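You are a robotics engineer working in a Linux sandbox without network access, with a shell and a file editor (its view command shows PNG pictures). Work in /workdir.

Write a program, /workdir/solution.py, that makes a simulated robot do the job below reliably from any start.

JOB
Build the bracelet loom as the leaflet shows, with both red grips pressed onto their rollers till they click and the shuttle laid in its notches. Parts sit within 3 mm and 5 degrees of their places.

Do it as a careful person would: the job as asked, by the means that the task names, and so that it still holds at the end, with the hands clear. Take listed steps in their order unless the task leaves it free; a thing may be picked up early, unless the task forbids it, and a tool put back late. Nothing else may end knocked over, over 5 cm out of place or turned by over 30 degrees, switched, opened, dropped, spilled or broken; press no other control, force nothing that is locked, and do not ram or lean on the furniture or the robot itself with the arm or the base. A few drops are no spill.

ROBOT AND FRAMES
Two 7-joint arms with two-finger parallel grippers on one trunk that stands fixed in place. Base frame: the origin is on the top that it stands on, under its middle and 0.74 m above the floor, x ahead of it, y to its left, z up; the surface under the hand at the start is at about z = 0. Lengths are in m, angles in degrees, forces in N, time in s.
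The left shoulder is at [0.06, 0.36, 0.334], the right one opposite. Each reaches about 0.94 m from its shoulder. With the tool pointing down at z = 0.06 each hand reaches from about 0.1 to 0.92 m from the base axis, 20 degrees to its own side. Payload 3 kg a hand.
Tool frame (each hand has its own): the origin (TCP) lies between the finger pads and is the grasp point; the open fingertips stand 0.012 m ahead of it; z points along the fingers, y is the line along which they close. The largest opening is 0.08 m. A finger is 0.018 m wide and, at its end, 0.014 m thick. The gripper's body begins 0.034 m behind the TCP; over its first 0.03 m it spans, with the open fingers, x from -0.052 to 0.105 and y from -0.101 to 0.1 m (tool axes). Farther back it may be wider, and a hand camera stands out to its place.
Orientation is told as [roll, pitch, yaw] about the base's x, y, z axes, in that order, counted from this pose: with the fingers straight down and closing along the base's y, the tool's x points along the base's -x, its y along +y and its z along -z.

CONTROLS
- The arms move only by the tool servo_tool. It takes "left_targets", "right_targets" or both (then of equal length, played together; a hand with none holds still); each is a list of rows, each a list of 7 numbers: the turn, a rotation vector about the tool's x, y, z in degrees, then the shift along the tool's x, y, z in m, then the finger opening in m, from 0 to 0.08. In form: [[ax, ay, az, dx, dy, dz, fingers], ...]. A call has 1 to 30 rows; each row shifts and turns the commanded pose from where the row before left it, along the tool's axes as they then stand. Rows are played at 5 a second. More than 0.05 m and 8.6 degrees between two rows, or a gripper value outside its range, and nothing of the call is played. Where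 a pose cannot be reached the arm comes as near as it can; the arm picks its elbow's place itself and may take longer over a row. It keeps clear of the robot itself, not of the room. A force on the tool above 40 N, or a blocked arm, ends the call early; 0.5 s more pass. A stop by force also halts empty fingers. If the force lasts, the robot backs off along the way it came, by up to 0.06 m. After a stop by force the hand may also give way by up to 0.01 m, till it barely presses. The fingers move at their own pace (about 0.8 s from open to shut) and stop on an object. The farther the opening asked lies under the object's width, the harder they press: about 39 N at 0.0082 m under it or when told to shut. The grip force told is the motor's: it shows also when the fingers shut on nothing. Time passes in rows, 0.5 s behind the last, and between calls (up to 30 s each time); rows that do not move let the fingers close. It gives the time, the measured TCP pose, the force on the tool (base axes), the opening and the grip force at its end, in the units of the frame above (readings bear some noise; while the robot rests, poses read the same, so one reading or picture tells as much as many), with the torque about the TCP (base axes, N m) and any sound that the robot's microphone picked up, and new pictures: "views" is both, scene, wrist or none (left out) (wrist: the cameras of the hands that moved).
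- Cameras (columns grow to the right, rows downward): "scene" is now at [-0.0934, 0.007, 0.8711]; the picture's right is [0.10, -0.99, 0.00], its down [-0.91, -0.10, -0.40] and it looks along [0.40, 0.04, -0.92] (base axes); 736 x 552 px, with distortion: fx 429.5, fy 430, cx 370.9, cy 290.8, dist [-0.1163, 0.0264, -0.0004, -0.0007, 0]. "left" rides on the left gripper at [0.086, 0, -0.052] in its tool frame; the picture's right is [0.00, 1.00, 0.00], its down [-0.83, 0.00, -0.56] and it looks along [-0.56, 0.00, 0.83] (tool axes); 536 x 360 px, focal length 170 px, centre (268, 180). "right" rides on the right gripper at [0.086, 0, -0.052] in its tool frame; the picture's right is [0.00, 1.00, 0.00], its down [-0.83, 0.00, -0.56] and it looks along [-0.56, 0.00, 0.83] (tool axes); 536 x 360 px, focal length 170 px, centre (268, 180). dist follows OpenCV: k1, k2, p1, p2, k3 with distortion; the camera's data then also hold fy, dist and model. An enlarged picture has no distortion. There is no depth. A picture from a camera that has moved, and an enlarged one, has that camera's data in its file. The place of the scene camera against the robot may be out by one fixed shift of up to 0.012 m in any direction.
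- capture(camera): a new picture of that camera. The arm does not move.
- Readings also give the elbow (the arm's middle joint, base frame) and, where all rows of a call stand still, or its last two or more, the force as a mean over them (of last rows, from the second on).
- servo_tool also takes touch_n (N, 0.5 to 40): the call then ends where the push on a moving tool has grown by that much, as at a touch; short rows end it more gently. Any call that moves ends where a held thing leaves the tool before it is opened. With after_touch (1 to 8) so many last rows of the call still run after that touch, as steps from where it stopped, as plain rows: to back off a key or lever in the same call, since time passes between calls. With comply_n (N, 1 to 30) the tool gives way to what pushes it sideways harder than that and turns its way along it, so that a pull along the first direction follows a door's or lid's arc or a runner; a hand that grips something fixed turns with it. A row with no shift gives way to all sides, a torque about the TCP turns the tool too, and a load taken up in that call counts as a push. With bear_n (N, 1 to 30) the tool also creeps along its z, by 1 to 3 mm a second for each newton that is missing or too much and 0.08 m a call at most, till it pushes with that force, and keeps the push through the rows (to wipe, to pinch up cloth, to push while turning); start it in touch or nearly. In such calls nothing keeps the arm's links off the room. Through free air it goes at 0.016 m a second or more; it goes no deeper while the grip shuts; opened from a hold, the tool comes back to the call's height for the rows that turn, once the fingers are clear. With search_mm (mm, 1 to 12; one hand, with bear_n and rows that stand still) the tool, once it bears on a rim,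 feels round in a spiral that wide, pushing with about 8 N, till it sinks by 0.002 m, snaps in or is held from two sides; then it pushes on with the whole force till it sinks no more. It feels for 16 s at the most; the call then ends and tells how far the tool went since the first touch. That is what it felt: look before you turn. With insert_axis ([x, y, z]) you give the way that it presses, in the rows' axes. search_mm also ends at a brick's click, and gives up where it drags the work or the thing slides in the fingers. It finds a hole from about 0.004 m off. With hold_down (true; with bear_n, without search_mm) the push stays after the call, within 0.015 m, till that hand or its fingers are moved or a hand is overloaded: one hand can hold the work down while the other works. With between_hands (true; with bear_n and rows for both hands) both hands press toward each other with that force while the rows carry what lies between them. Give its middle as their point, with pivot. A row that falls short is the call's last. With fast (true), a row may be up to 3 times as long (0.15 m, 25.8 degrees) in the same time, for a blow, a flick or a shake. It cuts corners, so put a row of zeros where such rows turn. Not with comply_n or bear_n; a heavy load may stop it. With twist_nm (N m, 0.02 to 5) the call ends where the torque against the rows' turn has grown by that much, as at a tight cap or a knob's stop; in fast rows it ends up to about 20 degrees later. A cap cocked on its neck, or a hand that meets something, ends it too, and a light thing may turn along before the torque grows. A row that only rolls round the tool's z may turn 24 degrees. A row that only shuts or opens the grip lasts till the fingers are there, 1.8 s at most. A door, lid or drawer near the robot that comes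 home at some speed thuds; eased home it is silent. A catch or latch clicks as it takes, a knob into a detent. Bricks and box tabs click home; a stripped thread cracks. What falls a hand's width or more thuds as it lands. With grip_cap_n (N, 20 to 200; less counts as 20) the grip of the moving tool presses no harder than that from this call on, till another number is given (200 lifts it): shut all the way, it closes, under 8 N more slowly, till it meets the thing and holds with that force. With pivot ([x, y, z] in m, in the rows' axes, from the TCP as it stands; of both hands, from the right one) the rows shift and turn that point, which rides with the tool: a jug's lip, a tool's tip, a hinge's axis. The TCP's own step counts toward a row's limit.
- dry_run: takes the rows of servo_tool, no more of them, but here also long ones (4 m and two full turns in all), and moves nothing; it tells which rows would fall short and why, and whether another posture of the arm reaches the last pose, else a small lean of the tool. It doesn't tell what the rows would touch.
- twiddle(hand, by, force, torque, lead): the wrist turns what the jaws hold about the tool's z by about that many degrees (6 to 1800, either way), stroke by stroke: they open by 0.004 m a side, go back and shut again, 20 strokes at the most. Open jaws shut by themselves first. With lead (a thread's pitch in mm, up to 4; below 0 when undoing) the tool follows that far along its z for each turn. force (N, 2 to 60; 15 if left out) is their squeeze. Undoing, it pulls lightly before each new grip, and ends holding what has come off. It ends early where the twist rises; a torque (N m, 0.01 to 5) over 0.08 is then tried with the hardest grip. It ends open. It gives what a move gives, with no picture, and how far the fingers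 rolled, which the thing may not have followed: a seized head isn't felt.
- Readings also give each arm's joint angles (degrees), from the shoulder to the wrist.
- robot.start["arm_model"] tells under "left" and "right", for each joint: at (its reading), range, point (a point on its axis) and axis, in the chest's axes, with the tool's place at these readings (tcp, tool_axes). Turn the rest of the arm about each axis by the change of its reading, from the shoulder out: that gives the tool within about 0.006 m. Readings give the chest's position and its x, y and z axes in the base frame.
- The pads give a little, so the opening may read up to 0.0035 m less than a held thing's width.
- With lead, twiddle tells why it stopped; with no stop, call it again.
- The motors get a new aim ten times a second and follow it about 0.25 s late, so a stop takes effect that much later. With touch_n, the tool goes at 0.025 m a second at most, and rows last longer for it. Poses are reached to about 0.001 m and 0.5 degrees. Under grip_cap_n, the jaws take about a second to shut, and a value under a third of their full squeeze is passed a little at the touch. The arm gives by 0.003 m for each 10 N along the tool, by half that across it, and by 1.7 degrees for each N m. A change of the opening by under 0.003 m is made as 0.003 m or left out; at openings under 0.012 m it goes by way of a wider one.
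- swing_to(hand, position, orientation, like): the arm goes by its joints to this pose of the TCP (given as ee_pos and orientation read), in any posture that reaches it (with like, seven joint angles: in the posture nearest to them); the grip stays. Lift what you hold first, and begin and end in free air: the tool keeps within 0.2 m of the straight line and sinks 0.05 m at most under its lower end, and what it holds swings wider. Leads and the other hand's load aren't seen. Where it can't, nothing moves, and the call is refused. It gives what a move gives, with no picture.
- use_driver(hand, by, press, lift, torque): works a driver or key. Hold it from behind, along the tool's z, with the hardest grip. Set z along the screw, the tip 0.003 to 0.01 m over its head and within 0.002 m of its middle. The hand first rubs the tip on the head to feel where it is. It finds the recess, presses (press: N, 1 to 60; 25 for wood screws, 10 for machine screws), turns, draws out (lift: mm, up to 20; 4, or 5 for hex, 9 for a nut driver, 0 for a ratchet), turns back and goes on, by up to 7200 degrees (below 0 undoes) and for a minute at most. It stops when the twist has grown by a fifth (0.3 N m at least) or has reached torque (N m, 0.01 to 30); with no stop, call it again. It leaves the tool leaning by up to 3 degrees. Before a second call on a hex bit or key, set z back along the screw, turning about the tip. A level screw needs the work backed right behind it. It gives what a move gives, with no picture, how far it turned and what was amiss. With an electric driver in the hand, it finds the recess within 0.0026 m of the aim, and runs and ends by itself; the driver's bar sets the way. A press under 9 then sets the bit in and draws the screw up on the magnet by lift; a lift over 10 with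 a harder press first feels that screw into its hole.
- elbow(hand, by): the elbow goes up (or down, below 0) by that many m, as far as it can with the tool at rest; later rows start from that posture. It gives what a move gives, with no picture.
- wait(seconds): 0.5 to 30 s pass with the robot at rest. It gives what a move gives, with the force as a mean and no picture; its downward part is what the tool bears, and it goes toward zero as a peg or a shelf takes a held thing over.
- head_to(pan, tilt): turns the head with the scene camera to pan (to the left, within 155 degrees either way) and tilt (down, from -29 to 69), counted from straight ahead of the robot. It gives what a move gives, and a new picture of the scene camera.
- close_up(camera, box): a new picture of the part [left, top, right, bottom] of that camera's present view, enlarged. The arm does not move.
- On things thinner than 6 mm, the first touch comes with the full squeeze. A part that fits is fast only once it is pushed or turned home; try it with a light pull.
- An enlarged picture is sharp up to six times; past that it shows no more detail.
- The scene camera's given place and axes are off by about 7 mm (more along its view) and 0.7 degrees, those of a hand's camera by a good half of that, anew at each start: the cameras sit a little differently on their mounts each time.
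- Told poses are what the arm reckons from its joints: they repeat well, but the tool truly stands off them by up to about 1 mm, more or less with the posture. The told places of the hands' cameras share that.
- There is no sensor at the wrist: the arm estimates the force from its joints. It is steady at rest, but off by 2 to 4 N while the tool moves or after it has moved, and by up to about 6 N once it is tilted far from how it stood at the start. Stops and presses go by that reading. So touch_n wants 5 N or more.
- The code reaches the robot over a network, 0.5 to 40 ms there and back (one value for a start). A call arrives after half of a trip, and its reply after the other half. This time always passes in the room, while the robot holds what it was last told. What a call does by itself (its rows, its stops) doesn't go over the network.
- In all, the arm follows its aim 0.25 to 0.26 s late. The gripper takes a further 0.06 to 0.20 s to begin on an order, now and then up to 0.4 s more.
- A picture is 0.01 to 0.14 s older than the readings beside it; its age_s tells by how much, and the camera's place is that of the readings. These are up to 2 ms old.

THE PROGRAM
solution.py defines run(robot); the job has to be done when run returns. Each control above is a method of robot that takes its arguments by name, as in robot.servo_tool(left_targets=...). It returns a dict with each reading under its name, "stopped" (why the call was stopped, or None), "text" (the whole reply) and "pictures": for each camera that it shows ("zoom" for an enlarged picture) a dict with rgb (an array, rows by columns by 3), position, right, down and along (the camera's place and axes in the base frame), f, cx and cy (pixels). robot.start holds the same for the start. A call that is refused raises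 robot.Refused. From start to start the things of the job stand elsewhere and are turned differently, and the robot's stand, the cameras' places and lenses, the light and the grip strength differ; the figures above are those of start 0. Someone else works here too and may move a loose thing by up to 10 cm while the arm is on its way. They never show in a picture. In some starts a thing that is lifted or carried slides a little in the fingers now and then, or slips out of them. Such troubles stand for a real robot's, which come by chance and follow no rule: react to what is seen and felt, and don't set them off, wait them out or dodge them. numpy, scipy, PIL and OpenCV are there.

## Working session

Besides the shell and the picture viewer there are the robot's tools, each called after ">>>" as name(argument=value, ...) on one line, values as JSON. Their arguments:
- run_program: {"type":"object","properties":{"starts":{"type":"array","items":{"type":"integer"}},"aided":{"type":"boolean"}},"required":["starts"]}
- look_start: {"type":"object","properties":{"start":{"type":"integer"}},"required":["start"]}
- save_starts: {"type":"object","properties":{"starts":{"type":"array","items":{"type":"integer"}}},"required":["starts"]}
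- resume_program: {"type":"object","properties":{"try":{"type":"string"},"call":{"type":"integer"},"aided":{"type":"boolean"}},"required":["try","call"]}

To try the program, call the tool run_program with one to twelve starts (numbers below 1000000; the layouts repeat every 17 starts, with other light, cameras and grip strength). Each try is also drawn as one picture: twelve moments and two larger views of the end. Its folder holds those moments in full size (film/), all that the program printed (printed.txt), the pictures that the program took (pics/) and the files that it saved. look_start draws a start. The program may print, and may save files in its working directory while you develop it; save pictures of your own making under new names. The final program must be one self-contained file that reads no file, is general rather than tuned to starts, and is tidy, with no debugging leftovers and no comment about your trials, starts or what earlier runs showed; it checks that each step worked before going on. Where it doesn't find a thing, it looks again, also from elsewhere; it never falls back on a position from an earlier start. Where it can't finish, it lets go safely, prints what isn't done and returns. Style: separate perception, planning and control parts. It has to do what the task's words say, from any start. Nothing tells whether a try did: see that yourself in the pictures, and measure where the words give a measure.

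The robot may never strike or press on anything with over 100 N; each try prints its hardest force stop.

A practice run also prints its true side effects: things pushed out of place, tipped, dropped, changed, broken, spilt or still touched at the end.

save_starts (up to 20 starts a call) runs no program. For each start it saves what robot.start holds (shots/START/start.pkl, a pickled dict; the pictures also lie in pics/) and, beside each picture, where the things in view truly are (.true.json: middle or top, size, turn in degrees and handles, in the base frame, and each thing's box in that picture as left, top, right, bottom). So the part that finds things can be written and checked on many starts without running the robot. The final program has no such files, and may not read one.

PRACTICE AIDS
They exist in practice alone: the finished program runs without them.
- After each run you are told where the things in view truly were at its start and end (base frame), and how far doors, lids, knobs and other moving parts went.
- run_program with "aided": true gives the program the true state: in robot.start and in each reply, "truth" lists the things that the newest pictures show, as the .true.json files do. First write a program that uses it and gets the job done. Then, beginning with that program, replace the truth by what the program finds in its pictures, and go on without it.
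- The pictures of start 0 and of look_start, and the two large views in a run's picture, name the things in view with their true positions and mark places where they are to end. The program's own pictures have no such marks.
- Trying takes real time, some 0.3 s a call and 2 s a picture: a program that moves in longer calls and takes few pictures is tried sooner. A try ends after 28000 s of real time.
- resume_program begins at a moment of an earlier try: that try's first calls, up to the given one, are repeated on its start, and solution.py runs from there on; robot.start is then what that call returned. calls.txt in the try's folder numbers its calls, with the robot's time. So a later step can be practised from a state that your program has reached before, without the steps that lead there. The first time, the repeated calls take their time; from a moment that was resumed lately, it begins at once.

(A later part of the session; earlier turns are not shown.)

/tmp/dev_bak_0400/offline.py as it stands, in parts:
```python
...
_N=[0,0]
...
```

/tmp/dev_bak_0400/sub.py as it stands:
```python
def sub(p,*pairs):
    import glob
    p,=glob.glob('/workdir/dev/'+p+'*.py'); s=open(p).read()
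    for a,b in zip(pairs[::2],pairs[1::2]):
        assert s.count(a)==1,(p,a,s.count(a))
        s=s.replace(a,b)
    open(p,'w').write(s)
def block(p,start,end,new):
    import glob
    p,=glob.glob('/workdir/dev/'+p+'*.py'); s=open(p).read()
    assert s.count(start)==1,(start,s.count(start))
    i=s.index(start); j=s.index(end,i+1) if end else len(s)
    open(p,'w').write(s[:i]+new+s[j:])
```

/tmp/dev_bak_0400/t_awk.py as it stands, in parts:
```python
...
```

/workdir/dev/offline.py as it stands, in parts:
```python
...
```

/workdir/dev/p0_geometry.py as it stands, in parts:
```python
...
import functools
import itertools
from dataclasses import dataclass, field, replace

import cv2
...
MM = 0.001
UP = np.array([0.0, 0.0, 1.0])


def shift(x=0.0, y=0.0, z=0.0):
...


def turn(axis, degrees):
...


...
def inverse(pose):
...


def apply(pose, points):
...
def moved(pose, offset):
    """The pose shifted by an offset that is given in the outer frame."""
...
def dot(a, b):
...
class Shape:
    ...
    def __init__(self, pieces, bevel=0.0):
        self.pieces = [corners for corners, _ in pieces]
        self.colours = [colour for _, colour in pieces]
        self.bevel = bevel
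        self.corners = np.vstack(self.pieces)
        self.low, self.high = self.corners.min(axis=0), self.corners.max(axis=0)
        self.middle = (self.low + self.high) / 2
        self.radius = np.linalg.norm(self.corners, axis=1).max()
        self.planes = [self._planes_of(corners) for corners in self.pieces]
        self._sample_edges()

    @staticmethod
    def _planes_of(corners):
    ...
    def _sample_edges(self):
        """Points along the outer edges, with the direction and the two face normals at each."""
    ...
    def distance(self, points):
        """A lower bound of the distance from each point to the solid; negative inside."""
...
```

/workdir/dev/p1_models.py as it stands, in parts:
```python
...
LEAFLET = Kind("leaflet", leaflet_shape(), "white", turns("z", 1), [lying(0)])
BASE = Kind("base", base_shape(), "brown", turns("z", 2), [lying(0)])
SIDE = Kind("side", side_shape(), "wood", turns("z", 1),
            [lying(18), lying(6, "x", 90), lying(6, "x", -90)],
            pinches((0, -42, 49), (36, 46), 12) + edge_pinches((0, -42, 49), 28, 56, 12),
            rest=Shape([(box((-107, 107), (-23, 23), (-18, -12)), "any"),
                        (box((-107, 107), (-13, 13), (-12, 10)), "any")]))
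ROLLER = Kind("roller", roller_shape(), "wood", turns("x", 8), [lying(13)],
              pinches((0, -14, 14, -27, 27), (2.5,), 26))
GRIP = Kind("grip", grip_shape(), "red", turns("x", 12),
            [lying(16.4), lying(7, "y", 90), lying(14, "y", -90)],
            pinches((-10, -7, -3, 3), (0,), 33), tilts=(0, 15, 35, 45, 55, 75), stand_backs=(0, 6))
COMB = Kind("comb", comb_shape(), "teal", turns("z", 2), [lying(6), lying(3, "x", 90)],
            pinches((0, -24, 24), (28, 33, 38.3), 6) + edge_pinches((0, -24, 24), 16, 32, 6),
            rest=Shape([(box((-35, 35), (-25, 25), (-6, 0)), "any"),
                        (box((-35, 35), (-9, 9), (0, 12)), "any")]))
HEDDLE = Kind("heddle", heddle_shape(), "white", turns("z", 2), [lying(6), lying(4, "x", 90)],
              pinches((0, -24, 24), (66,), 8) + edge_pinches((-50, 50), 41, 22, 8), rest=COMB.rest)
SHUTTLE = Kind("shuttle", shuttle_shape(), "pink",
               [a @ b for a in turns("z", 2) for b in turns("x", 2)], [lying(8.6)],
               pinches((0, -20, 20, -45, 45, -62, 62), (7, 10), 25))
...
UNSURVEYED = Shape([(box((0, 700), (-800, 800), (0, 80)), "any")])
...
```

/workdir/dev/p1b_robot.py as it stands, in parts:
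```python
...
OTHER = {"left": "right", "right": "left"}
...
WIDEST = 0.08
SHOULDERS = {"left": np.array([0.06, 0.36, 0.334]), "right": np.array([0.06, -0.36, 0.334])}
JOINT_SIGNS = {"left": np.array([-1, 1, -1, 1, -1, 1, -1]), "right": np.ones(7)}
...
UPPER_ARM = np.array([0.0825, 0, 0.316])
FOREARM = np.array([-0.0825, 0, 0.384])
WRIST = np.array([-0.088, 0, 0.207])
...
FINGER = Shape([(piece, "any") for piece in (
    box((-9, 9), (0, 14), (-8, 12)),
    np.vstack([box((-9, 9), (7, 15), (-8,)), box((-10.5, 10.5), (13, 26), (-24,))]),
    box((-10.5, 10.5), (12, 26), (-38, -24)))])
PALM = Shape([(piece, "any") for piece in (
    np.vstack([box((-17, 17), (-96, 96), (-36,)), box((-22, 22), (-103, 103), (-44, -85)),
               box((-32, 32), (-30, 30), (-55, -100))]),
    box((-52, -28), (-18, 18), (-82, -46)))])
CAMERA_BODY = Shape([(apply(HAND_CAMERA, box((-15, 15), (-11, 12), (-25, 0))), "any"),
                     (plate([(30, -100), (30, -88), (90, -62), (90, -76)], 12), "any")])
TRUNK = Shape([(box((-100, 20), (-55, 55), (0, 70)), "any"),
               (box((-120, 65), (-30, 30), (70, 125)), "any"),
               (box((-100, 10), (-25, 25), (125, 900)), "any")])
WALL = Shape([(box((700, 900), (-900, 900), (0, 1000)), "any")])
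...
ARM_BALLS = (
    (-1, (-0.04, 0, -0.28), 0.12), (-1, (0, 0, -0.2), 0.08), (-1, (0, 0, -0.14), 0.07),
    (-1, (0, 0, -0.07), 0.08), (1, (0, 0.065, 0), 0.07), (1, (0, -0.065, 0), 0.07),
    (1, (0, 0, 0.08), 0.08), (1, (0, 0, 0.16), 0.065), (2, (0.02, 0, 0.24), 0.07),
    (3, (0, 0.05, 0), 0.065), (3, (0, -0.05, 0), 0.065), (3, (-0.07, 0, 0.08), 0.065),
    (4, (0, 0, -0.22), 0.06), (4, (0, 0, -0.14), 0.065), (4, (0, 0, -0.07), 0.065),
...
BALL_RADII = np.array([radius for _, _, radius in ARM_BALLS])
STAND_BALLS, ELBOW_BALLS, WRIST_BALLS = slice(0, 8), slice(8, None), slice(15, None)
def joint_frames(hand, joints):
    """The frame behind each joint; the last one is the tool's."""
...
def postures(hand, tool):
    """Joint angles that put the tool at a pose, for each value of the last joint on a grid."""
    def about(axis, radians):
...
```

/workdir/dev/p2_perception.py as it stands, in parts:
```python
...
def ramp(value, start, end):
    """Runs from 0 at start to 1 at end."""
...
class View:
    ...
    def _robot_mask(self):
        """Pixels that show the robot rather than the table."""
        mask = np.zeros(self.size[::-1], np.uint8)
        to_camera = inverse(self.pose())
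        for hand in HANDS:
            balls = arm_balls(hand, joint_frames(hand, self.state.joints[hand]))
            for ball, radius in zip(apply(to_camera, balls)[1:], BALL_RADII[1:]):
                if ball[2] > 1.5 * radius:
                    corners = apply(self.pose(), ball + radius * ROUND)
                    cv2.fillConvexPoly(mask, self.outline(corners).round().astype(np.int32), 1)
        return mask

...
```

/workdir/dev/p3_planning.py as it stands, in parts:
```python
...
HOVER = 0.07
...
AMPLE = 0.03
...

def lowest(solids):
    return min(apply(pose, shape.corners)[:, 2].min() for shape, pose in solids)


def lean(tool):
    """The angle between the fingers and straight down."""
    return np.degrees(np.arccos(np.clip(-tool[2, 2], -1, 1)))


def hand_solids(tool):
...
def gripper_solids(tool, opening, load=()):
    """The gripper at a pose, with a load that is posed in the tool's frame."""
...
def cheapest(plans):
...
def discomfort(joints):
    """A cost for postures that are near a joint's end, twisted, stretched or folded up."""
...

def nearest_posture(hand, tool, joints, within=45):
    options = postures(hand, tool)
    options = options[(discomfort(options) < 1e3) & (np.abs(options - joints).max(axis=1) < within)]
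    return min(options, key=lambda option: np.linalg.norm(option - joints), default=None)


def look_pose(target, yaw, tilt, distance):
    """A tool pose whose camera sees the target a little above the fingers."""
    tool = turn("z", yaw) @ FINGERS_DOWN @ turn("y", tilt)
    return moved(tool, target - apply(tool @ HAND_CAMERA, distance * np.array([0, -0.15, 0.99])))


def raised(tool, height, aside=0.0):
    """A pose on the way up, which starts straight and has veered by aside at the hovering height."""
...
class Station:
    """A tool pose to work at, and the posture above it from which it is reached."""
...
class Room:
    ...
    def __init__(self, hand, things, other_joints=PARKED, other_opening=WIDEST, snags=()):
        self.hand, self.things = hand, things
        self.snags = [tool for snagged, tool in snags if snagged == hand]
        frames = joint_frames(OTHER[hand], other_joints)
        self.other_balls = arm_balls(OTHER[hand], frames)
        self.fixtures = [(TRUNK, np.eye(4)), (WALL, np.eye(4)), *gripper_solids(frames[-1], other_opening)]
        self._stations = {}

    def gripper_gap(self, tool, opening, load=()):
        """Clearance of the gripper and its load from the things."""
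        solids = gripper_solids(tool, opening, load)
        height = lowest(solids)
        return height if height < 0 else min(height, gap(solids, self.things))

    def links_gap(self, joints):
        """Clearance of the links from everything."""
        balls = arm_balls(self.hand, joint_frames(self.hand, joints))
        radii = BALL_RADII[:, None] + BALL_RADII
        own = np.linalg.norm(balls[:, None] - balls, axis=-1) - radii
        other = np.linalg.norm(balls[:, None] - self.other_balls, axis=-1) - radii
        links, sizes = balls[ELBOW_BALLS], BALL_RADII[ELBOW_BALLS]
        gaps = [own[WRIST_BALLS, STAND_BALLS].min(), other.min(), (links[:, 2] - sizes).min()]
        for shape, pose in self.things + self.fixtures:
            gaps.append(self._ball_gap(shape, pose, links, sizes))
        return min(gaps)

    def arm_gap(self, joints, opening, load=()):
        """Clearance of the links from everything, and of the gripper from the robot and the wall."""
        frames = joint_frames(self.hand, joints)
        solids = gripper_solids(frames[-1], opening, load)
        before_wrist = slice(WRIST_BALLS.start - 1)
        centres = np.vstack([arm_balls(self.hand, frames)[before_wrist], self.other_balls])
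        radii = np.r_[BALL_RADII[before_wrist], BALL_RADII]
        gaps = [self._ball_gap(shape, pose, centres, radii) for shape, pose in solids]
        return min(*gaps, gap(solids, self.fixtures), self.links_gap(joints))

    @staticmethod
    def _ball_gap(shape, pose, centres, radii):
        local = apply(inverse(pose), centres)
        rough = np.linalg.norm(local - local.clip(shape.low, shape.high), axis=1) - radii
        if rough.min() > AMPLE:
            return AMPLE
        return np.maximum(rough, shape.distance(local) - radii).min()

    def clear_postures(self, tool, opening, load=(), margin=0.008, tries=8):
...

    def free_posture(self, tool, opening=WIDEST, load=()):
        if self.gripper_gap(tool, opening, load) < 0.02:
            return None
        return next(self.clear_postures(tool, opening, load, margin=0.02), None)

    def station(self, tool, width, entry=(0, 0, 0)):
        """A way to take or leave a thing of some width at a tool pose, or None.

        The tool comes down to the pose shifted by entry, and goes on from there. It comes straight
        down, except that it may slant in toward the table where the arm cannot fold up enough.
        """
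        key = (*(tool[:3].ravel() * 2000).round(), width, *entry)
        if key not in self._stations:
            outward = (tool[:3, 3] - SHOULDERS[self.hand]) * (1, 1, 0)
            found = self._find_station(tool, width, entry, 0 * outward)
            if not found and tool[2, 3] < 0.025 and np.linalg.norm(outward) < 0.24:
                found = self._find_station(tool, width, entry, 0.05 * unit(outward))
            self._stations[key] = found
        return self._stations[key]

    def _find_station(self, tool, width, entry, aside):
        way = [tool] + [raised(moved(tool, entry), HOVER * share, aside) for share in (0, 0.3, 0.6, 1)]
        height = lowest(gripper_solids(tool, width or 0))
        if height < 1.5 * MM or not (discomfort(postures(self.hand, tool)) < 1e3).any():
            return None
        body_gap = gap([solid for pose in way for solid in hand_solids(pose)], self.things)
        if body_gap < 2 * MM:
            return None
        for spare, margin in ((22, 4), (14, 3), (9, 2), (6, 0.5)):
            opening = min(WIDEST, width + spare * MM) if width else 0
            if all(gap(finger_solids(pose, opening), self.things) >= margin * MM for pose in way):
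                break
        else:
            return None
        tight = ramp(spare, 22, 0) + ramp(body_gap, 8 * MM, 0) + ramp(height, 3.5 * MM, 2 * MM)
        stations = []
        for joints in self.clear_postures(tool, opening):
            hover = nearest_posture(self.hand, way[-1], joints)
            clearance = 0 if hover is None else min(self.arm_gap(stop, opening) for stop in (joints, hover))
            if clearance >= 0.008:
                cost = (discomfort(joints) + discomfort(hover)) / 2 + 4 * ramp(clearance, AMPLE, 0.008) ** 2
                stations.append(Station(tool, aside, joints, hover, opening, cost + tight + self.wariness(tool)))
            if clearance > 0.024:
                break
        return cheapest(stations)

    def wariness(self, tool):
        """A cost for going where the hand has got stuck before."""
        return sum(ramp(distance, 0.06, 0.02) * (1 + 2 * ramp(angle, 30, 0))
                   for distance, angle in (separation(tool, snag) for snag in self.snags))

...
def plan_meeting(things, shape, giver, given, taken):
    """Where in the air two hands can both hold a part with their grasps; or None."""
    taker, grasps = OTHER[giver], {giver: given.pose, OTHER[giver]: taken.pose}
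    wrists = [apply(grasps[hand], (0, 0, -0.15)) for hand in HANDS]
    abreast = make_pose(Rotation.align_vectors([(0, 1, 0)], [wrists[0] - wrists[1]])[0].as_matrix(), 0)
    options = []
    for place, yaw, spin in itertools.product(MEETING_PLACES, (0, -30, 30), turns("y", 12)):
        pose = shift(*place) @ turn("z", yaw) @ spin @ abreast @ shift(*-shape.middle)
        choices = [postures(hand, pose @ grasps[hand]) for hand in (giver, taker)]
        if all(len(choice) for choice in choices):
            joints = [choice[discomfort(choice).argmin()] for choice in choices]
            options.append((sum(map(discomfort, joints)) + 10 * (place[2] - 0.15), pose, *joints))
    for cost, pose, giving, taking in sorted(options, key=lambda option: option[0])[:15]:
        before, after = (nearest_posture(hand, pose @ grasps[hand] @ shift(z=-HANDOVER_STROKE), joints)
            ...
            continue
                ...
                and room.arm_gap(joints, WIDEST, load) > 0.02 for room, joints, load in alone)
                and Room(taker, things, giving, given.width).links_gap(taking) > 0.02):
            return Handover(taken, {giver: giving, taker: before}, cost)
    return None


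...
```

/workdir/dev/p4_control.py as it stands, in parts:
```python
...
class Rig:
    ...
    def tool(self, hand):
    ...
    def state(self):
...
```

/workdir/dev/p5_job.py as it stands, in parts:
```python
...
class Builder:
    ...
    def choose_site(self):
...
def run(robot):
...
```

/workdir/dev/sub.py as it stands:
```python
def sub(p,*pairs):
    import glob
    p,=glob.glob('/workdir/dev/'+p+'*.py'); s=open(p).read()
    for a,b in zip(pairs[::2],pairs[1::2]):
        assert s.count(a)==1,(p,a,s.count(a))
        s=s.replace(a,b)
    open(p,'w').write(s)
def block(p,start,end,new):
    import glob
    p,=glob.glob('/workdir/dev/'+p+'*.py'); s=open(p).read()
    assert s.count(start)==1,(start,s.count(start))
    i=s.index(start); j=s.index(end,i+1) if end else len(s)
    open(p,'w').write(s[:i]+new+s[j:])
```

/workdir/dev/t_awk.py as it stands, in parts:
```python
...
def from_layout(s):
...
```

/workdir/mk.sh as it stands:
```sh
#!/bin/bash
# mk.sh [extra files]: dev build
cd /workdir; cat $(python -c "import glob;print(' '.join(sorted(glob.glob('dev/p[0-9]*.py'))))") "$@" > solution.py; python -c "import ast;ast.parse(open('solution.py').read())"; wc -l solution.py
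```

```bash
cd /workdir && for r in runs/025_*; do echo $r $(grep CHECKPOINT $r/log.txt | awk '{printf "%s ", $4}'); done; grep -c "left the tool" runs/0[12]*/log.txt | grep -v ":0"; cat dev/p1b_robot.py | sed -n 40,99p; sed -n 34,90p dev/p0_geometry.py
```

```text
runs/025_start0 269 291 295 339 345 347 356 362 408 411 430 455 534 544 553 564 581
runs/025_start10 242 272 277 279 286 294 321 325 349 358 375 384 403 412 429 444 450 460 469 480 489
runs/025_start12 293 333 369 387 392 430 438 451 475 504 516 527 539 553 559 580 609 642 675 707 740 773 805 838 873 908 944 977 1007 1035 1063 1092 1120 1148 1176 1205 1235 1266 1297 1326
runs/025_start13 111 208 215 220 226 268 313 343 376 384 390 418 435 457 478 484 489
runs/025_start14 71 159 223 229 235 242 282 329 356 360 381 391 396 407 418 429 448
runs/025_start4 263 310 350 355 357 367 373 380 418 422 442 449 453 458 463 468 473 477
runs/025_start6 189 218 256 261 265 272 279 309 314 324 333 337 346 350 354 367 380 397
runs/025_start8 152 185 190 201 208 214 238 244 316 336 341 352 363 375 393
runs/025_start9 261 316 320 322 326 330 332 336
runs/021_start14/log.txt:2
runs/025_start12/log.txt:4
runs/025_start13/log.txt:2
BALL_RADII = np.array([radius for _, _, radius in ARM_BALLS])
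STAND_BALLS, ELBOW_BALLS, WRIST_BALLS = slice(0, 8), slice(8, None), slice(15, None)


def joint_frames(hand, joints):
    """The frame behind each joint; the last one is the tool's."""
    angles = JOINT_SIGNS[hand] * joints
    links = (SHOULDERS[hand], (0, 0, 0), (0, 0, 0), UPPER_ARM, FOREARM, (0, 0, 0), WRIST)
    frames, pose = [], np.eye(4)
    for link, axis, angle in zip(links, "zyzyzyz", angles):
        pose = pose @ shift(*link) @ turn(axis, angle)
        frames.append(pose)
    return frames


def arm_balls(hand, frames):
    carriers = frames + [shift(*SHOULDERS[hand])]
    return np.array([apply(carriers[joint], place) for joint, place, _ in ARM_BALLS])


def finger_solids(tool, opening):
    return [(FINGER, tool @ turn("z", side) @ shift(y=opening / 2)) for side in (0, 180)]


def postures(hand, tool):
    """Joint angles that put the tool at a pose, for each value of the last joint on a grid."""
    def about(axis, radians):
        return Rotation.from_rotvec(np.outer(radians, np.eye(3)[axis])).as_matrix()

    signs = JOINT_SIGNS[hand]
    q7 = np.radians(np.tile(np.arange(JOINT_LOW[6], JOINT_HIGH[6], 2.0), 2)) * signs[6]
    wrist_axes = tool[:3, :3] @ about(2, -q7)
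    shoulder = (SHOULDERS[hand] - tool[:3, 3]) @ wrist_axes + WRIST
    upper, fore = np.linalg.norm(UPPER_ARM), np.linalg.norm(FOREARM)
    bend = (dot(shoulder, shoulder) - upper ** 2 - fore ** 2) / (2 * upper * fore)
    q4 = np.arccos(bend.clip(-1, 1)) + np.arcsin(UPPER_ARM[0] / upper) - np.arcsin(FOREARM[0] / fore)
    from_forearm = -about(1, -q4) @ UPPER_ARM - FOREARM
    sin5 = -shoulder[:, 1] / from_forearm[:, 0]
    q5 = np.arcsin(sin5.clip(-1, 1))
    q5[len(q5) // 2:] = np.pi - q5[len(q5) // 2:]
    q6 = (np.arctan2(from_forearm[:, 0] * np.cos(q5), from_forearm[:, 2])
          - np.arctan2(shoulder[:, 0], shoulder[:, 2]))
    axes = wrist_axes @ about(1, -q6) @ about(2, -q5) @ about(1, -q4)
    found = []
    for side in (1, -1):
        q1 = np.arctan2(side * axes[:, 1, 2], side * axes[:, 0, 2])
        q2 = side * np.arccos(axes[:, 2, 2].clip(-1, 1))
        q3 = np.arctan2(side * axes[:, 2, 1], -side * axes[:, 2, 0])
        joints = np.degrees(np.stack([q1, q2, q3, q4, q5, q6, q7], axis=1)) * signs
        joints = (joints - JOINT_LOW) % 360 + JOINT_LOW
        found.append(joints[(abs(bend) < 1) & (abs(sin5) < 1) & (joints < JOINT_HIGH).all(axis=1)])
    return np.vstack(found)


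@dataclass
class RobotState:
    """Joint angles, tool pose and finger opening of each hand."""
    joints: dict
    tools: dict
    openings: dict
def turn(axis, degrees):
    i, j = {"x": (1, 2), "y": (2, 0), "z": (0, 1)}[axis]
    cos, sin = np.cos(np.radians(degrees)), np.sin(np.radians(degrees))
    pose = np.eye(4)
    pose[i, i], pose[i, j], pose[j, i], pose[j, j] = cos, -sin, sin, cos
    return pose


def make_pose(rotation, position):
    pose = np.eye(4)
    pose[:3, :3], pose[:3, 3] = rotation, position
    return pose


def inverse(pose):
    return make_pose(pose[:3, :3].T, -pose[:3, :3].T @ pose[:3, 3])


def apply(pose, points):
    return np.asarray(points) @ pose[:3, :3].T + pose[:3, 3]


def moved(pose, offset):
    """The pose shifted by an offset that is given in the outer frame."""
    return make_pose(pose[:3, :3], pose[:3, 3] + offset)


def from_twist(twist):
    return make_pose(Rotation.from_rotvec(twist[3:]).as_matrix(), twist[:3])


def to_twist(pose):
    """Shift and rotation vector (radians) of a pose."""
    return np.r_[pose[:3, 3], Rotation.from_matrix(pose[:3, :3]).as_rotvec()]


def separation(a, b):
    """Distance and angle between two poses."""
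    twist = to_twist(inverse(a) @ b)
    return np.linalg.norm(twist[:3]), np.degrees(np.linalg.norm(twist[3:]))


def between(a, b, share):
    return a @ from_twist(to_twist(inverse(a) @ b) * share)


def unit(vectors):
    return vectors / np.maximum(np.linalg.norm(vectors, axis=-1, keepdims=True), 1e-12)


def dot(a, b):
    return np.sum(a * b, axis=-1)


def heading(vector):
    return np.degrees(np.arctan2(vector[1], vector[0]))
```

```bash
cd /workdir && cat > /tmp/prof.py <<'EOF'
import sys; sys.argv=['x']
src=open('dev/t_awk.py').read().split("if __name__=='__main__':\n  for")[0]
exec(src)
import cProfile,pstats
b=from_layout(0)
cProfile.run('b.choose_site()','/tmp/p.out')
pstats.Stats('/tmp/p.out').sort_stats('cumtime').print_stats(35)
EOF
python /tmp/prof.py 2>&1 | cut -c1-150 | tail -45
```

```text
Thu Dec 24 04:08:20 2026    /tmp/p.out

         203120175 function calls (203050117 primitive calls) in 311.502 seconds

   Ordered by: cumulative time
   List reduced from 241 to 35 due to restriction <35>

   ncalls  tottime  percall  cumtime  percall filename:lineno(function)
        1    0.000    0.000  311.546  311.546 {built-in method builtins.exec}
        1    0.003    0.003  311.546  311.546 <string>:1(<module>)
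        1    0.009    0.009  311.543  311.543 /workdir/dev/p5_job.py:20(choose_site)
   165764    1.269    0.000  284.941    0.002 /workdir/dev/p3_planning.py:194(station)
    32229    0.962    0.000  283.366    0.009 /workdir/dev/p3_planning.py:209(_find_station)
        3    0.006    0.002  240.584   80.195 /workdir/dev/p3_planning.py:595(plan_sites)
       26    0.056    0.002  240.446    9.248 /workdir/dev/p3_planning.py:559(building_cost)
    36403    1.150    0.000  216.367    0.006 /workdir/dev/p3_planning.py:352(plan_holds)
       60    0.006    0.000  180.482    3.008 /workdir/dev/p3_planning.py:365(all_holds)
   109549    1.263    0.000  154.935    0.001 /workdir/dev/p3_planning.py:159(arm_gap)
   215168   35.031    0.000  121.965    0.001 /workdir/dev/p3_planning.py:27(gap)
    34386    1.172    0.000  118.800    0.003 /workdir/dev/p3_planning.py:177(clear_postures)
       57    0.525    0.009   93.961    1.648 /workdir/dev/p3_planning.py:535(plan_squeezes)
       31    0.001    0.000   93.958    3.031 {built-in method builtins.next}
   109549    4.440    0.000   78.621    0.001 /workdir/dev/p3_planning.py:147(links_gap)
   178284    0.113    0.000   74.233    0.000 /workdir/dev/p3_planning.py:548(<genexpr>)
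  2549814    8.055    0.000   61.083    0.000 /workdir/dev/p3_planning.py:169(_ball_gap)
   108973    0.116    0.000   57.873    0.001 {built-in method builtins.all}
        4    0.000    0.000   51.906   12.977 /workdir/dev/p3_planning.py:505(plan_route)
 20970656   45.118    0.000   45.118    0.000 {method 'reduce' of 'numpy.ufunc' objects}
   112080    0.166    0.000   44.265    0.000 /workdir/dev/p3_planning.py:219(<genexpr>)
 11152507   37.330    0.000   40.881    0.000 /workdir/dev/p0_geometry.py:52(apply)
    68525   19.398    0.000   40.580    0.001 /workdir/dev/p1b_robot.py:64(postures)
814545/744499    0.569    0.000   38.262    0.000 {built-in method builtins.min}
      309    0.071    0.000   36.756    0.119 /workdir/dev/p3_planning.py:387(plan_carry)
        3    0.006    0.002   35.941   11.980 /workdir/dev/p3_planning.py:416(plan_staging)
    37173    0.075    0.000   35.893    0.001 /workdir/dev/p3_planning.py:227(<genexpr>)
  5421550   17.972    0.000   35.065    0.000 /workdir/dev/p0_geometry.py:48(inverse)
   532133   11.803    0.000   26.372    0.000 /workdir/dev/p0_geometry.py:155(distance)
 10496559    3.787    0.000   26.100    0.000 {method 'max' of 'numpy.ndarray' objects}
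   228065    6.783    0.000   21.815    0.000 /workdir/dev/p1b_robot.py:44(joint_frames)
   228065    2.355    0.000   19.888    0.000 /workdir/dev/p1b_robot.py:55(arm_balls)
```

```bash
cd /workdir && sed -n 1,39p dev/p1b_robot.py; python - <<'EOF'
exec(open('dev/offline.py').read())
for n,s in [('palm',PALM),('cam',CAMERA_BODY),('finger',FINGER),('trunk',TRUNK),('wall',WALL),('leaf',LEAFLET.shape),('uns',UNSURVEYED),('rest',SIDE.rest)]+[(k.name,k.shape) for k in (BASE,SIDE,ROLLER,GRIP,COMB,HEDDLE,SHUTTLE)]:
    print(n,len(s.pieces),len(s.corners),len(s.probes),sum(map(len,s.planes)),round(s.radius,3))
EOF
```

```text
HANDS = ("left", "right")
OTHER = {"left": "right", "right": "left"}
FINGERS_DOWN = turn("y", 180)
WIDEST = 0.08
SHOULDERS = {"left": np.array([0.06, 0.36, 0.334]), "right": np.array([0.06, -0.36, 0.334])}
JOINT_SIGNS = {"left": np.array([-1, 1, -1, 1, -1, 1, -1]), "right": np.ones(7)}
JOINT_LOW = np.array([-164, -99, -164, 6, -164, -10, -209])
JOINT_HIGH = np.array([164, 99, 164, 174, 164, 179, 119])
UPPER_ARM = np.array([0.0825, 0, 0.316])
FOREARM = np.array([-0.0825, 0, 0.384])
WRIST = np.array([-0.088, 0, 0.207])
HAND_CAMERA = shift(0.086, 0, -0.052) @ turn("y", -34.3) @ turn("z", 90)

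FINGER = Shape([(piece, "any") for piece in (
    box((-9, 9), (0, 14), (-8, 12)),
    np.vstack([box((-9, 9), (7, 15), (-8,)), box((-10.5, 10.5), (13, 26), (-24,))]),
    box((-10.5, 10.5), (12, 26), (-38, -24)))])
PALM = Shape([(piece, "any") for piece in (
    np.vstack([box((-17, 17), (-96, 96), (-36,)), box((-22, 22), (-103, 103), (-44, -85)),
               box((-32, 32), (-30, 30), (-55, -100))]),
    box((-52, -28), (-18, 18), (-82, -46)))])
CAMERA_BODY = Shape([(apply(HAND_CAMERA, box((-15, 15), (-11, 12), (-25, 0))), "any"),
                     (plate([(30, -100), (30, -88), (90, -62), (90, -76)], 12), "any")])
TRUNK = Shape([(box((-100, 20), (-55, 55), (0, 70)), "any"),
               (box((-120, 65), (-30, 30), (70, 125)), "any"),
               (box((-100, 10), (-25, 25), (125, 900)), "any")])
WALL = Shape([(box((700, 900), (-900, 900), (0, 1000)), "any")])
# Balls that fill the arm's links: the joint that carries one, its place there and its radius.
ARM_BALLS = (
    (-1, (-0.04, 0, -0.28), 0.12), (-1, (0, 0, -0.2), 0.08), (-1, (0, 0, -0.14), 0.07),
    (-1, (0, 0, -0.07), 0.08), (1, (0, 0.065, 0), 0.07), (1, (0, -0.065, 0), 0.07),
    (1, (0, 0, 0.08), 0.08), (1, (0, 0, 0.16), 0.065), (2, (0.02, 0, 0.24), 0.07),
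    (3, (0, 0.05, 0), 0.065), (3, (0, -0.05, 0), 0.065), (3, (-0.07, 0, 0.08), 0.065),
    (4, (0, 0, -0.22), 0.06), (4, (0, 0, -0.14), 0.065), (4, (0, 0, -0.07), 0.065),
    (4, (0, 0.06, 0), 0.06), (4, (0, -0.06, 0), 0.06), (5, (0, 0, 0), 0.055),
    (5, (-0.088, 0, -0.04), 0.055), (5, (-0.088, 0, 0.02), 0.05), (5, (-0.088, 0, 0.07), 0.05),
    (6, (0, 0.065, -0.115), 0.035), (6, (0, -0.065, -0.115), 0.035))
palm 2 28 632 26 0.135
cam 2 16 174 12 0.129
finger 3 24 112 18 0.047
trunk 3 24 1358 18 0.906
wall 1 8 2996 6 1.619
leaf 5 40 468 30 0.364
uns 1 8 2376 6 1.066
rest 2 16 390 12 0.111
base 10 80 540 60 0.156
side 14 148 521 102 0.14
roller 3 112 312 78 0.068
grip 17 312 204 202 0.019
comb 5 52 192 36 0.068
heddle 3 24 200 18 0.081
shuttle 5 72 412 46 0.076
```

```bash
cd /workdir && grep -n "gap(" dev/p*.py | grep -v "_gap(" ; grep -n "\.things\b\|fixtures\|other_balls" dev/p*.py dev/t_why.py| grep -v "^dev/p3_planning.py:1[3-7]"; grep -n "\.planes" dev/*.py
```

```text
dev/p3_planning.py:27:def gap(solids, obstacles):
dev/p3_planning.py:145:        return height if height < 0 else min(height, gap(solids, self.things))
dev/p3_planning.py:214:        body_gap = gap([solid for pose in way for solid in hand_solids(pose)], self.things)
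dev/p3_planning.py:219:            if all(gap(finger_solids(pose, opening), self.things) >= margin * MM for pose in way):
dev/p3_planning.py:341:        if gap(hand_solids(grasp), [(kind.shape, np.eye(4))]) > 6 * MM:
dev/p3_planning.py:453:    least = gap(*shut)
dev/p3_planning.py:454:    return least if least < SHARING_GAP else min(least, gap(coming(first), shut[1]), gap(coming(second), shut[0]))
dev/p3_planning.py:584:    return any(gap(later, [solid]) < min(0.01, gap([first], [solid]) - MM) for solid in solids)
dev/p3_planning.py:214:        body_gap = gap([solid for pose in way for solid in hand_solids(pose)], self.things)
dev/p3_planning.py:219:            if all(gap(finger_solids(pose, opening), self.things) >= margin * MM for pose in way):
dev/p3_planning.py:308:                         for shape, pose in hand_solids(worker) + rooms[0].things], axis=0)
dev/p3_planning.py:419:    spots = free_spots([*rooms["left"].things, *keep_off], kind.shape.radius)
dev/p3_planning.py:432:    spots = free_spots(room.things, radius) or free_spots(room.things, radius / 2)
dev/p3_planning.py:497:            meeting = plan_meeting(rooms[hold.hand].things, kind.shape, hold.hand, hold.grasp, taken)
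dev/p4_control.py:157:        return Room(hand, self.things(hand, *without), other_joints, self.rig.opening(other))
dev/t_why.py:7:    if gap([s for p in way for s in hand_solids(p)], room.things)<2*MM: return 'body'
dev/t_why.py:8:    if not all(gap(finger_solids(p, width+.006), room.things) >= .5*MM for p in way): return 'fingers'
dev/p0_geometry.py:121:        self.planes = [self._planes_of(corners) for corners in self.pieces]
dev/p0_geometry.py:132:        for index, (corners, planes) in enumerate(zip(self.pieces, self.planes)):
dev/p0_geometry.py:157:        return np.min([(points @ p[:, :3].T + p[:, 3]).max(axis=-1) for p in self.planes], axis=0)
dev/p0_geometry.py:164:        for planes in self.planes if len(near) else ():
```

```bash
cd /workdir && cat > /tmp/e2.py <<'EOF'
exec(open('dev/sub.py').read())
block('p3','def gap(solids, obstacles):','def lowest(','''class Obstacles:
    """Posed shapes to keep clear of; clearances from them are only counted up to a limit."""

    def __init__(self, solids):
        self.solids = solids
        self.inverses = np.reshape([inverse(pose) for _, pose in solids], (-1, 4, 4))
        self.lows = np.reshape([shape.low for shape, _ in solids], (-1, 3))
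        self.highs = np.reshape([shape.high for shape, _ in solids], (-1, 3))

    def _local(self, points):
        """Each point in the frame of each obstacle."""
        turned = points @ self.inverses[:, :3, :3].reshape(-1, 3).T
        return turned.reshape(len(points), -1, 3) + self.inverses[:, :3, 3]

    def ball_gap(self, centres, radii):
        local = self._local(centres)
        outside = np.maximum(np.maximum(local - self.highs, self.lows - local), 0)
        rough = np.sqrt(dot(outside, outside)) - radii[:, None]
        return min((np.maximum(rough[:, k], self.solids[k][0].distance(local[:, k]) - radii).min()
                    for k in np.flatnonzero(rough.min(axis=0) < AMPLE)), default=AMPLE)

    def gap(self, solids, least=AMPLE):
        for shape, pose in solids:
            corners = self._local(apply(pose, shape.corners))
            rough = np.maximum(corners.min(axis=0) - self.highs, self.lows - corners.max(axis=0))
            for k in np.flatnonzero(rough.max(axis=1) < least):
                obstacle, relative = self.solids[k][0], self.inverses[k] @ pose
                least = obstacle.nearest(apply(relative, shape.probes), least)
                least = shape.nearest(apply(inverse(relative), obstacle.probes), least)
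                if least < 0:
                    return least
        return least


def gap(solids, others):
    return Obstacles(others).gap(solids)


''')
block('p3','        self.other_balls = arm_balls','    def free_posture(','''        self.other_balls = arm_balls(OTHER[hand], frames)
        fixtures = [(TRUNK, np.eye(4)), (WALL, np.eye(4)), *gripper_solids(frames[-1], other_opening)]
        self.on_table, self.fixtures = Obstacles(things), Obstacles(fixtures)
        self.everything = Obstacles(things + fixtures)
        self._stations = {}

    def gripper_gap(self, tool, opening, load=()):
        """Clearance of the gripper and its load from the table and the things on it."""
        solids = gripper_solids(tool, opening, load)
        height = lowest(solids)
        return height if height < 0 else min(height, self.on_table.gap(solids))

    def links_gap(self, balls):
        """Clearance of the links, given as their balls, from everything."""
        radii = BALL_RADII[:, None] + BALL_RADII
        links, sizes = balls[ELBOW_BALLS], BALL_RADII[ELBOW_BALLS]
        return min((cdist(balls, balls) - radii)[WRIST_BALLS, STAND_BALLS].min(),
                   (cdist(balls, self.other_balls) - radii).min(),
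                   (links[:, 2] - sizes).min(), self.everything.ball_gap(links, sizes))

    def _posture_gap(self, joints, gripper):
        balls, before_wrist = arm_balls(self.hand, joints), slice(WRIST_BALLS.start - 1)
        centres = np.vstack([balls[before_wrist], self.other_balls])
        radii = np.concatenate([BALL_RADII[before_wrist], BALL_RADII])
        return min(gripper.ball_gap(centres, radii), self.links_gap(balls))

    def arm_gap(self, joints, opening, load=()):
        """Clearance of the links from everything, and of the gripper from the robot and the wall."""
        solids = gripper_solids(tool_at(self.hand, joints), opening, load)
        return min(self.fixtures.gap(solids), self._posture_gap(joints, Obstacles(solids)))

    def clear_postures(self, options, solids, margin, tries=8):
        """Those postures that keep a margin with the gripper at one place, the easiest first."""
        costs, gripper = discomfort(options), Obstacles(solids)
        fixed_gap = self.fixtures.gap(solids) if len(options) else 0
        for _ in range(tries if fixed_gap >= margin else 0):
            if np.isinf(costs.min()):
                return
            joints = options[costs.argmin()]
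            costs[np.abs(options - joints).max(axis=1) < 20] = np.inf
            clearance = min(fixed_gap, self._posture_gap(joints, gripper))
            if clearance >= margin:
                yield joints, clearance

''')
sub('p3','''        frames = joint_frames(OTHER[hand], other_joints)
        self.other_balls = arm_balls(OTHER[hand], frames)
        fixtures = [(TRUNK, np.eye(4)), (WALL, np.eye(4)), *gripper_solids(frames[-1], other_opening)]
''','''        self.other_balls = arm_balls(OTHER[hand], other_joints)
        other_gripper = gripper_solids(tool_at(OTHER[hand], other_joints), other_opening)
        fixtures = [(TRUNK, np.eye(4)), (WALL, np.eye(4)), *other_gripper]
''')
block('p3','    def free_posture(','    def station(','''    def free_posture(self, tool):
        """A posture with ample room for an empty hand at a pose, or None."""
        options = usable_postures(self.hand, tool)
        if not len(options) or self.gripper_gap(tool, WIDEST) < 0.02:
            return None
        return next(self.clear_postures(options, gripper_solids(tool, WIDEST), 0.02), [None])[0]

''')
block('p3','    def _find_station(','    def wariness(','''    def _find_station(self, tool, width, entry, aside):
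        height = lowest(gripper_solids(tool, width or 0))
        options = usable_postures(self.hand, tool) if height > 1.5 * MM else ()
        if not len(options):
            return None
        shares = (0, 0.3, 0.6, 1) if any(entry) else (0.3, 0.6, 1)
        way = [tool] + [raised(moved(tool, entry), HOVER * share, aside) for share in shares]
        body_gap = self.on_table.gap([solid for pose in way for solid in hand_solids(pose)], 8 * MM)
        if body_gap < 2 * MM:
            return None
        for spare, margin in ((22, 4), (14, 3), (9, 2), (6, 0.5)):
            opening = min(WIDEST, width + spare * MM) if width else 0
            if all(self.on_table.gap(finger_solids(pose, opening), 5 * MM) >= margin * MM for pose in way):
                break
        else:
            return None
        tight = ramp(spare, 22, 0) + ramp(body_gap, 8 * MM, 0) + ramp(height, 3.5 * MM, 2 * MM)
        stations, above = [], functools.cache(lambda: usable_postures(self.hand, way[-1]))
        for joints, clearance in self.clear_postures(options, gripper_solids(tool, opening), 8 * MM):
            hover = nearest_of(above(), joints)
            clearance = 0 if hover is None else min(clearance, self.arm_gap(hover, opening))
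            if clearance >= 8 * MM:
                cost = (discomfort(joints) + discomfort(hover)) / 2 + 4 * ramp(clearance, AMPLE, 8 * MM) ** 2
                stations.append(Station(tool, aside, joints, hover, opening, cost + tight + self.wariness(tool)))
            if clearance > 0.024:
                break
        return cheapest(stations)

''')
block('p3','def nearest_posture(','def look_pose(','''def usable_postures(hand, tool):
    options = postures(hand, tool)
    return options[discomfort(options) < 1e3]


def nearest_of(options, joints):
    """Of some postures the one that is nearest to another, unless all are far from it."""
    options = options[np.abs(options - joints).max(axis=1) < 45]
    return options[np.linalg.norm(options - joints, axis=1).argmin()] if len(options) else None


def nearest_posture(hand, tool, joints):
    return nearest_of(usable_postures(hand, tool), joints)


''')
sub('p3','.links_gap(taking) > 0.02','.links_gap(arm_balls(taker, taking)) > 0.02')
block('p1b','def joint_frames(','def postures(','''def joint_frames(hand, joints):
    """The frame behind each joint; the last one is the tool's."""
    frames, pose = [], shift(*SHOULDERS[hand])
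    for link, axis, angle in zip(LINKS, "zyzyzyz", JOINT_SIGNS[hand] * joints):
        pose = pose @ link @ turn(axis, angle)
        frames.append(pose)
    return frames


def tool_at(hand, joints):
    return joint_frames(hand, joints)[-1]


def arm_balls(hand, joints):
    carriers = np.array(joint_frames(hand, joints) + [shift(*SHOULDERS[hand])])[BALL_JOINTS]
    return dot(carriers[:, :3, :3], BALL_PLACES[:, None]) + carriers[:, :3, 3]


def finger_solids(tool, opening):
    return [(FINGER, side @ shift(y=opening / 2)) for side in (tool, tool * (-1, -1, 1, 1))]


''')
sub('p1b','BALL_RADII = np.array([radius for _, _, radius in ARM_BALLS])','BALL_JOINTS, BALL_PLACES, BALL_RADII = map(np.array, zip(*ARM_BALLS))',
 'HAND_CAMERA = shift','LINKS = [shift(*link) for link in ((), (), (), UPPER_ARM, FOREARM, (), WRIST)]\nHAND_CAMERA = shift',
 '''        return Rotation.from_rotvec(np.outer(radians, np.eye(3)[axis])).as_matrix()
''','''        cross = np.cross(np.eye(3), np.eye(3)[axis])
        return (np.eye(3) + np.multiply.outer(np.sin(radians), cross)
                + np.multiply.outer(1 - np.cos(radians), cross @ cross))
''')
sub('p2_','arm_balls(hand, joint_frames(hand, self.state.joints[hand]))','arm_balls(hand, self.state.joints[hand])')
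sub('p0','''        return np.min([(points @ p[:, :3].T + p[:, 3]).max(axis=-1) for p in self.planes], axis=0)
''','''        heights = self._all_planes[:, :3] @ points.T + self._all_planes[:, 3:]
        return np.maximum.reduceat(heights, self._first_planes).min(axis=0)

    def nearest(self, points, limit):
        """The least distance of some points to the solid, or the limit if that is less."""
        near = (np.abs(points - self.middle) < self.high - self.middle + limit).T
        near = near[0] & near[1] & near[2]
        return min(limit, self.distance(points[near]).min()) if near.any() else limit
''','''        self._sample_edges()

    @static''','''        self._all_planes = np.vstack(self.planes)
        self._first_planes = np.cumsum([0, *map(len, self.planes[:-1])])
        self._sample_edges()

    @static''',
 'cos, sin = np.cos(np.radians(degrees)), np.sin(np.radians(degrees))\n    pose = np.eye(4)','cos, sin = math.cos(math.radians(degrees)), math.sin(math.radians(degrees))\n    pose = IDENTITY.copy()',
 'import itertools\n','import itertools\nimport math\n',
 'UP = np.array([0.0, 0.0, 1.0])\n','UP = np.array([0.0, 0.0, 1.0])\nIDENTITY = np.eye(4)\n',
 '    pose = np.eye(4)\n    pose[:3, 3] = x, y, z','    pose = IDENTITY.copy()\n    pose[:3, 3] = x, y, z',
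 '    pose = np.eye(4)\n    pose[:3, :3], pose[:3, 3] = rot','    pose = IDENTITY.copy()\n    pose[:3, :3], pose[:3, 3] = rot',
 'return np.sum(a * b, axis=-1)','return np.einsum("...i,...i", a, b)')
import re
for f in ('dev/p3_planning.py','dev/p4_control.py'):
    s=open(f).read(); s=re.sub(r'joint_frames\(([^()]*)\)\[-1\]',r'tool_at(\1)',s); open(f,'w').write(s)
EOF
python /tmp/e2.py && grep -n "free_posture\|clear_postures\|links_gap\|joint_frames" dev/p[3-5]*.py && python /tmp/prof.py 2>&1 | cut -c1-150 | tail -50 | grep -v '^$'
```

```text
dev/p3_planning.py:175:    def links_gap(self, balls):
dev/p3_planning.py:187:        return min(gripper.ball_gap(centres, radii), self.links_gap(balls))
dev/p3_planning.py:194:    def clear_postures(self, options, solids, margin, tries=8):
dev/p3_planning.py:207:    def free_posture(self, tool):
dev/p3_planning.py:212:        return next(self.clear_postures(options, gripper_solids(tool, WIDEST), 0.02), [None])[0]
dev/p3_planning.py:247:        for joints, clearance in self.clear_postures(options, gripper_solids(tool, opening), 8 * MM):
dev/p3_planning.py:314:            joints = room.free_posture(look_pose(target, yaw, tilt, distance) @ shift(y=aside))
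dev/p3_planning.py:333:        joints = rooms[0].free_posture(tool)
dev/p3_planning.py:455:    choices = (room.free_posture(shift(*spot[:2], radius + 0.08) @ yaw @ FINGERS_DOWN)
dev/p3_planning.py:500:                and Room(taker, things, giving, given.width).links_gap(arm_balls(taker, taking)) > 0.02):
sites [(np.float64(17.7), array([-38.16, -17.54,   0.  ,   0.  ,   0.  ,   0.  ])), (np.float64(25.7), array([41.82, -3.89,  0.  ,  0.  ,  0.  , 23.  
Thu Dec 24 04:10:40 2026    /tmp/p.out
         68368046 function calls (68368034 primitive calls) in 89.132 seconds
   Ordered by: cumulative time
   List reduced from 288 to 35 due to restriction <35>
   ncalls  tottime  percall  cumtime  percall filename:lineno(function)
        1    0.000    0.000   89.171   89.171 {built-in method builtins.exec}
        1    0.002    0.002   89.171   89.171 <string>:1(<module>)
        1    0.007    0.007   89.169   89.169 /workdir/dev/p5_job.py:20(choose_site)
   165764    1.065    0.000   67.926    0.000 /workdir/dev/p3_planning.py:214(station)
        3    0.006    0.002   66.691   22.230 /workdir/dev/p3_planning.py:617(plan_sites)
    32228    0.663    0.000   66.611    0.002 /workdir/dev/p3_planning.py:229(_find_station)
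       26    0.055    0.002   66.520    2.558 /workdir/dev/p3_planning.py:581(building_cost)
    36403    1.083    0.000   58.013    0.002 /workdir/dev/p3_planning.py:374(plan_holds)
       60    0.005    0.000   47.432    0.791 /workdir/dev/p3_planning.py:387(all_holds)
    40460   10.224    0.000   31.034    0.001 /workdir/dev/p1b_robot.py:67(postures)
       57    0.506    0.009   29.983    0.526 /workdir/dev/p3_planning.py:557(plan_squeezes)
       31    0.001    0.000   29.981    0.967 {built-in method builtins.next}
    31180    0.236    0.000   27.113    0.001 /workdir/dev/p3_planning.py:119(usable_postures)
   131400    2.869    0.000   21.152    0.000 /workdir/dev/p3_planning.py:48(gap)
        4    0.000    0.000   16.867    4.217 /workdir/dev/p3_planning.py:527(plan_route)
   202300    4.084    0.000   16.452    0.000 /workdir/dev/p1b_robot.py:69(about)
   178284    0.102    0.000   15.322    0.000 /workdir/dev/p3_planning.py:570(<genexpr>)
    80895    0.058    0.000   13.729    0.000 {built-in method builtins.all}
    34378    0.488    0.000   12.313    0.000 /workdir/dev/p3_planning.py:194(clear_postures)
    63038    0.366    0.000   11.834    0.000 /workdir/dev/p3_planning.py:183(_posture_gap)
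      309    0.067    0.000   11.354    0.037 /workdir/dev/p3_planning.py:409(plan_carry)
        3    0.006    0.002   11.157    3.719 /workdir/dev/p3_planning.py:438(plan_staging)
    21178    0.094    0.000   10.185    0.000 /workdir/dev/p3_planning.py:189(arm_gap)
   104546    0.113    0.000    7.358    0.000 /workdir/dev/p3_planning.py:241(<genexpr>)
    17455    0.047    0.000    6.317    0.000 /workdir/dev/p3_planning.py:571(<genexpr>)
   240658    3.647    0.000    6.173    0.000 /workdir/dev/p0_geometry.py:164(nearest)
     6322    0.012    0.000    5.528    0.001 /workdir/dev/p3_planning.py:246(<lambda>)
  2554931    5.137    0.000    5.137    0.000 {method 'reduce' of 'numpy.ufunc' objects}
   126076    1.537    0.000    5.005    0.000 /workdir/dev/p3_planning.py:41(ball_gap)
    63038    0.576    0.000    4.866    0.000 /workdir/dev/p3_planning.py:175(links_gap)
    70770    1.948    0.000    4.759    0.000 /workdir/dev/p3_planning.py:108(discomfort)
```

```bash
cd /workdir && cat > /tmp/e3.py <<'EOF'
exec(open('dev/sub.py').read())
sub('p1b','''    def about(axis, radians):
        cross = np.cross(np.eye(3), np.eye(3)[axis])
        return (np.eye(3) + np.multiply.outer(np.sin(radians), cross)
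                + np.multiply.outer(1 - np.cos(radians), cross @ cross))

''','')
sub('p0','def make_pose(','''def about(axis, radians):
    """Rotation matrices round the axis with this index, one for each angle."""
    cross, angles = CROSS_PRODUCTS[axis], radians[:, None, None]
    return IDENTITY[:3, :3] + np.sin(angles) * cross + (1 - np.cos(angles)) * (cross @ cross)


def make_pose(''','IDENTITY = np.eye(4)\n','IDENTITY = np.eye(4)\nCROSS_PRODUCTS = [np.cross(np.eye(3), axis) for axis in np.eye(3)]\n')
sub('p3','return np.degrees(np.arccos(np.clip(-tool[2, 2], -1, 1)))','return math.degrees(math.atan2(math.hypot(*tool[:2, 2]), -tool[2, 2]))')
import glob
for f in glob.glob('dev/p[1-5]*.py'):
    s=open(f).read(); open(f,'w').write(s.replace('np.eye(4)','IDENTITY'))
EOF
python /tmp/e3.py && grep -n "IDENTITY" dev/p[1-5]*.py | cut -c1-140 && ./mk.sh dev/zdebug.py && time python dev/t_awk.py 0
```

```text
dev/p2_perception.py:73:        super().__init__(IDENTITY, parent)
dev/p2_perception.py:76:        return IDENTITY
dev/p2b_world.py:101:        self.holds[hand].local, self.widths[hand] = IDENTITY, width
dev/p3_planning.py:164:        fixtures = [(TRUNK, IDENTITY), (WALL, IDENTITY), *other_gripper]
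dev/p3_planning.py:363:        if gap(hand_solids(grasp), [(kind.shape, IDENTITY)]) > 6 * MM:
dev/p3_planning.py:425:    for shape, pose in [*things, (TRUNK, IDENTITY)]:
dev/p3_planning.py:539:    tips = np.vstack([apply(pose, shape.pieces[0]) for shape, pose in finger_solids(IDENTITY, 0)])
dev/p3_planning.py:627:                if in_the_way([*things, (TRUNK, IDENTITY)], best.start, end):
dev/p4_control.py:239:        hits = [search.best_turn(view.project(np.array([x, y, 0.13])), 35, IDENTITY, (-98, -90, -82))
dev/p4_control.py:250:            mount.local = IDENTITY
dev/p4_control.py:254:        world.furniture = [self.find_leaflet(scene), Body(UNSURVEYED, IDENTITY)]
2642 solution.py
layout 0 10
sites [(np.float64(17.7), array([-38.16, -17.54,   0.  ,   0.  ,   0.  ,   0.  ])), (np.float64(25.7), array([41.82, -3.89,  0.  ,  0.  ,  0.  , 23.  ]))]
awkward roller 0.8 0.8
awkward roller 1.3 1.3
awkward shuttle 3.6 15
 -> shuttle 57 5
real	1m2.698s
user	1m1.972s
sys	0m0.109s
```

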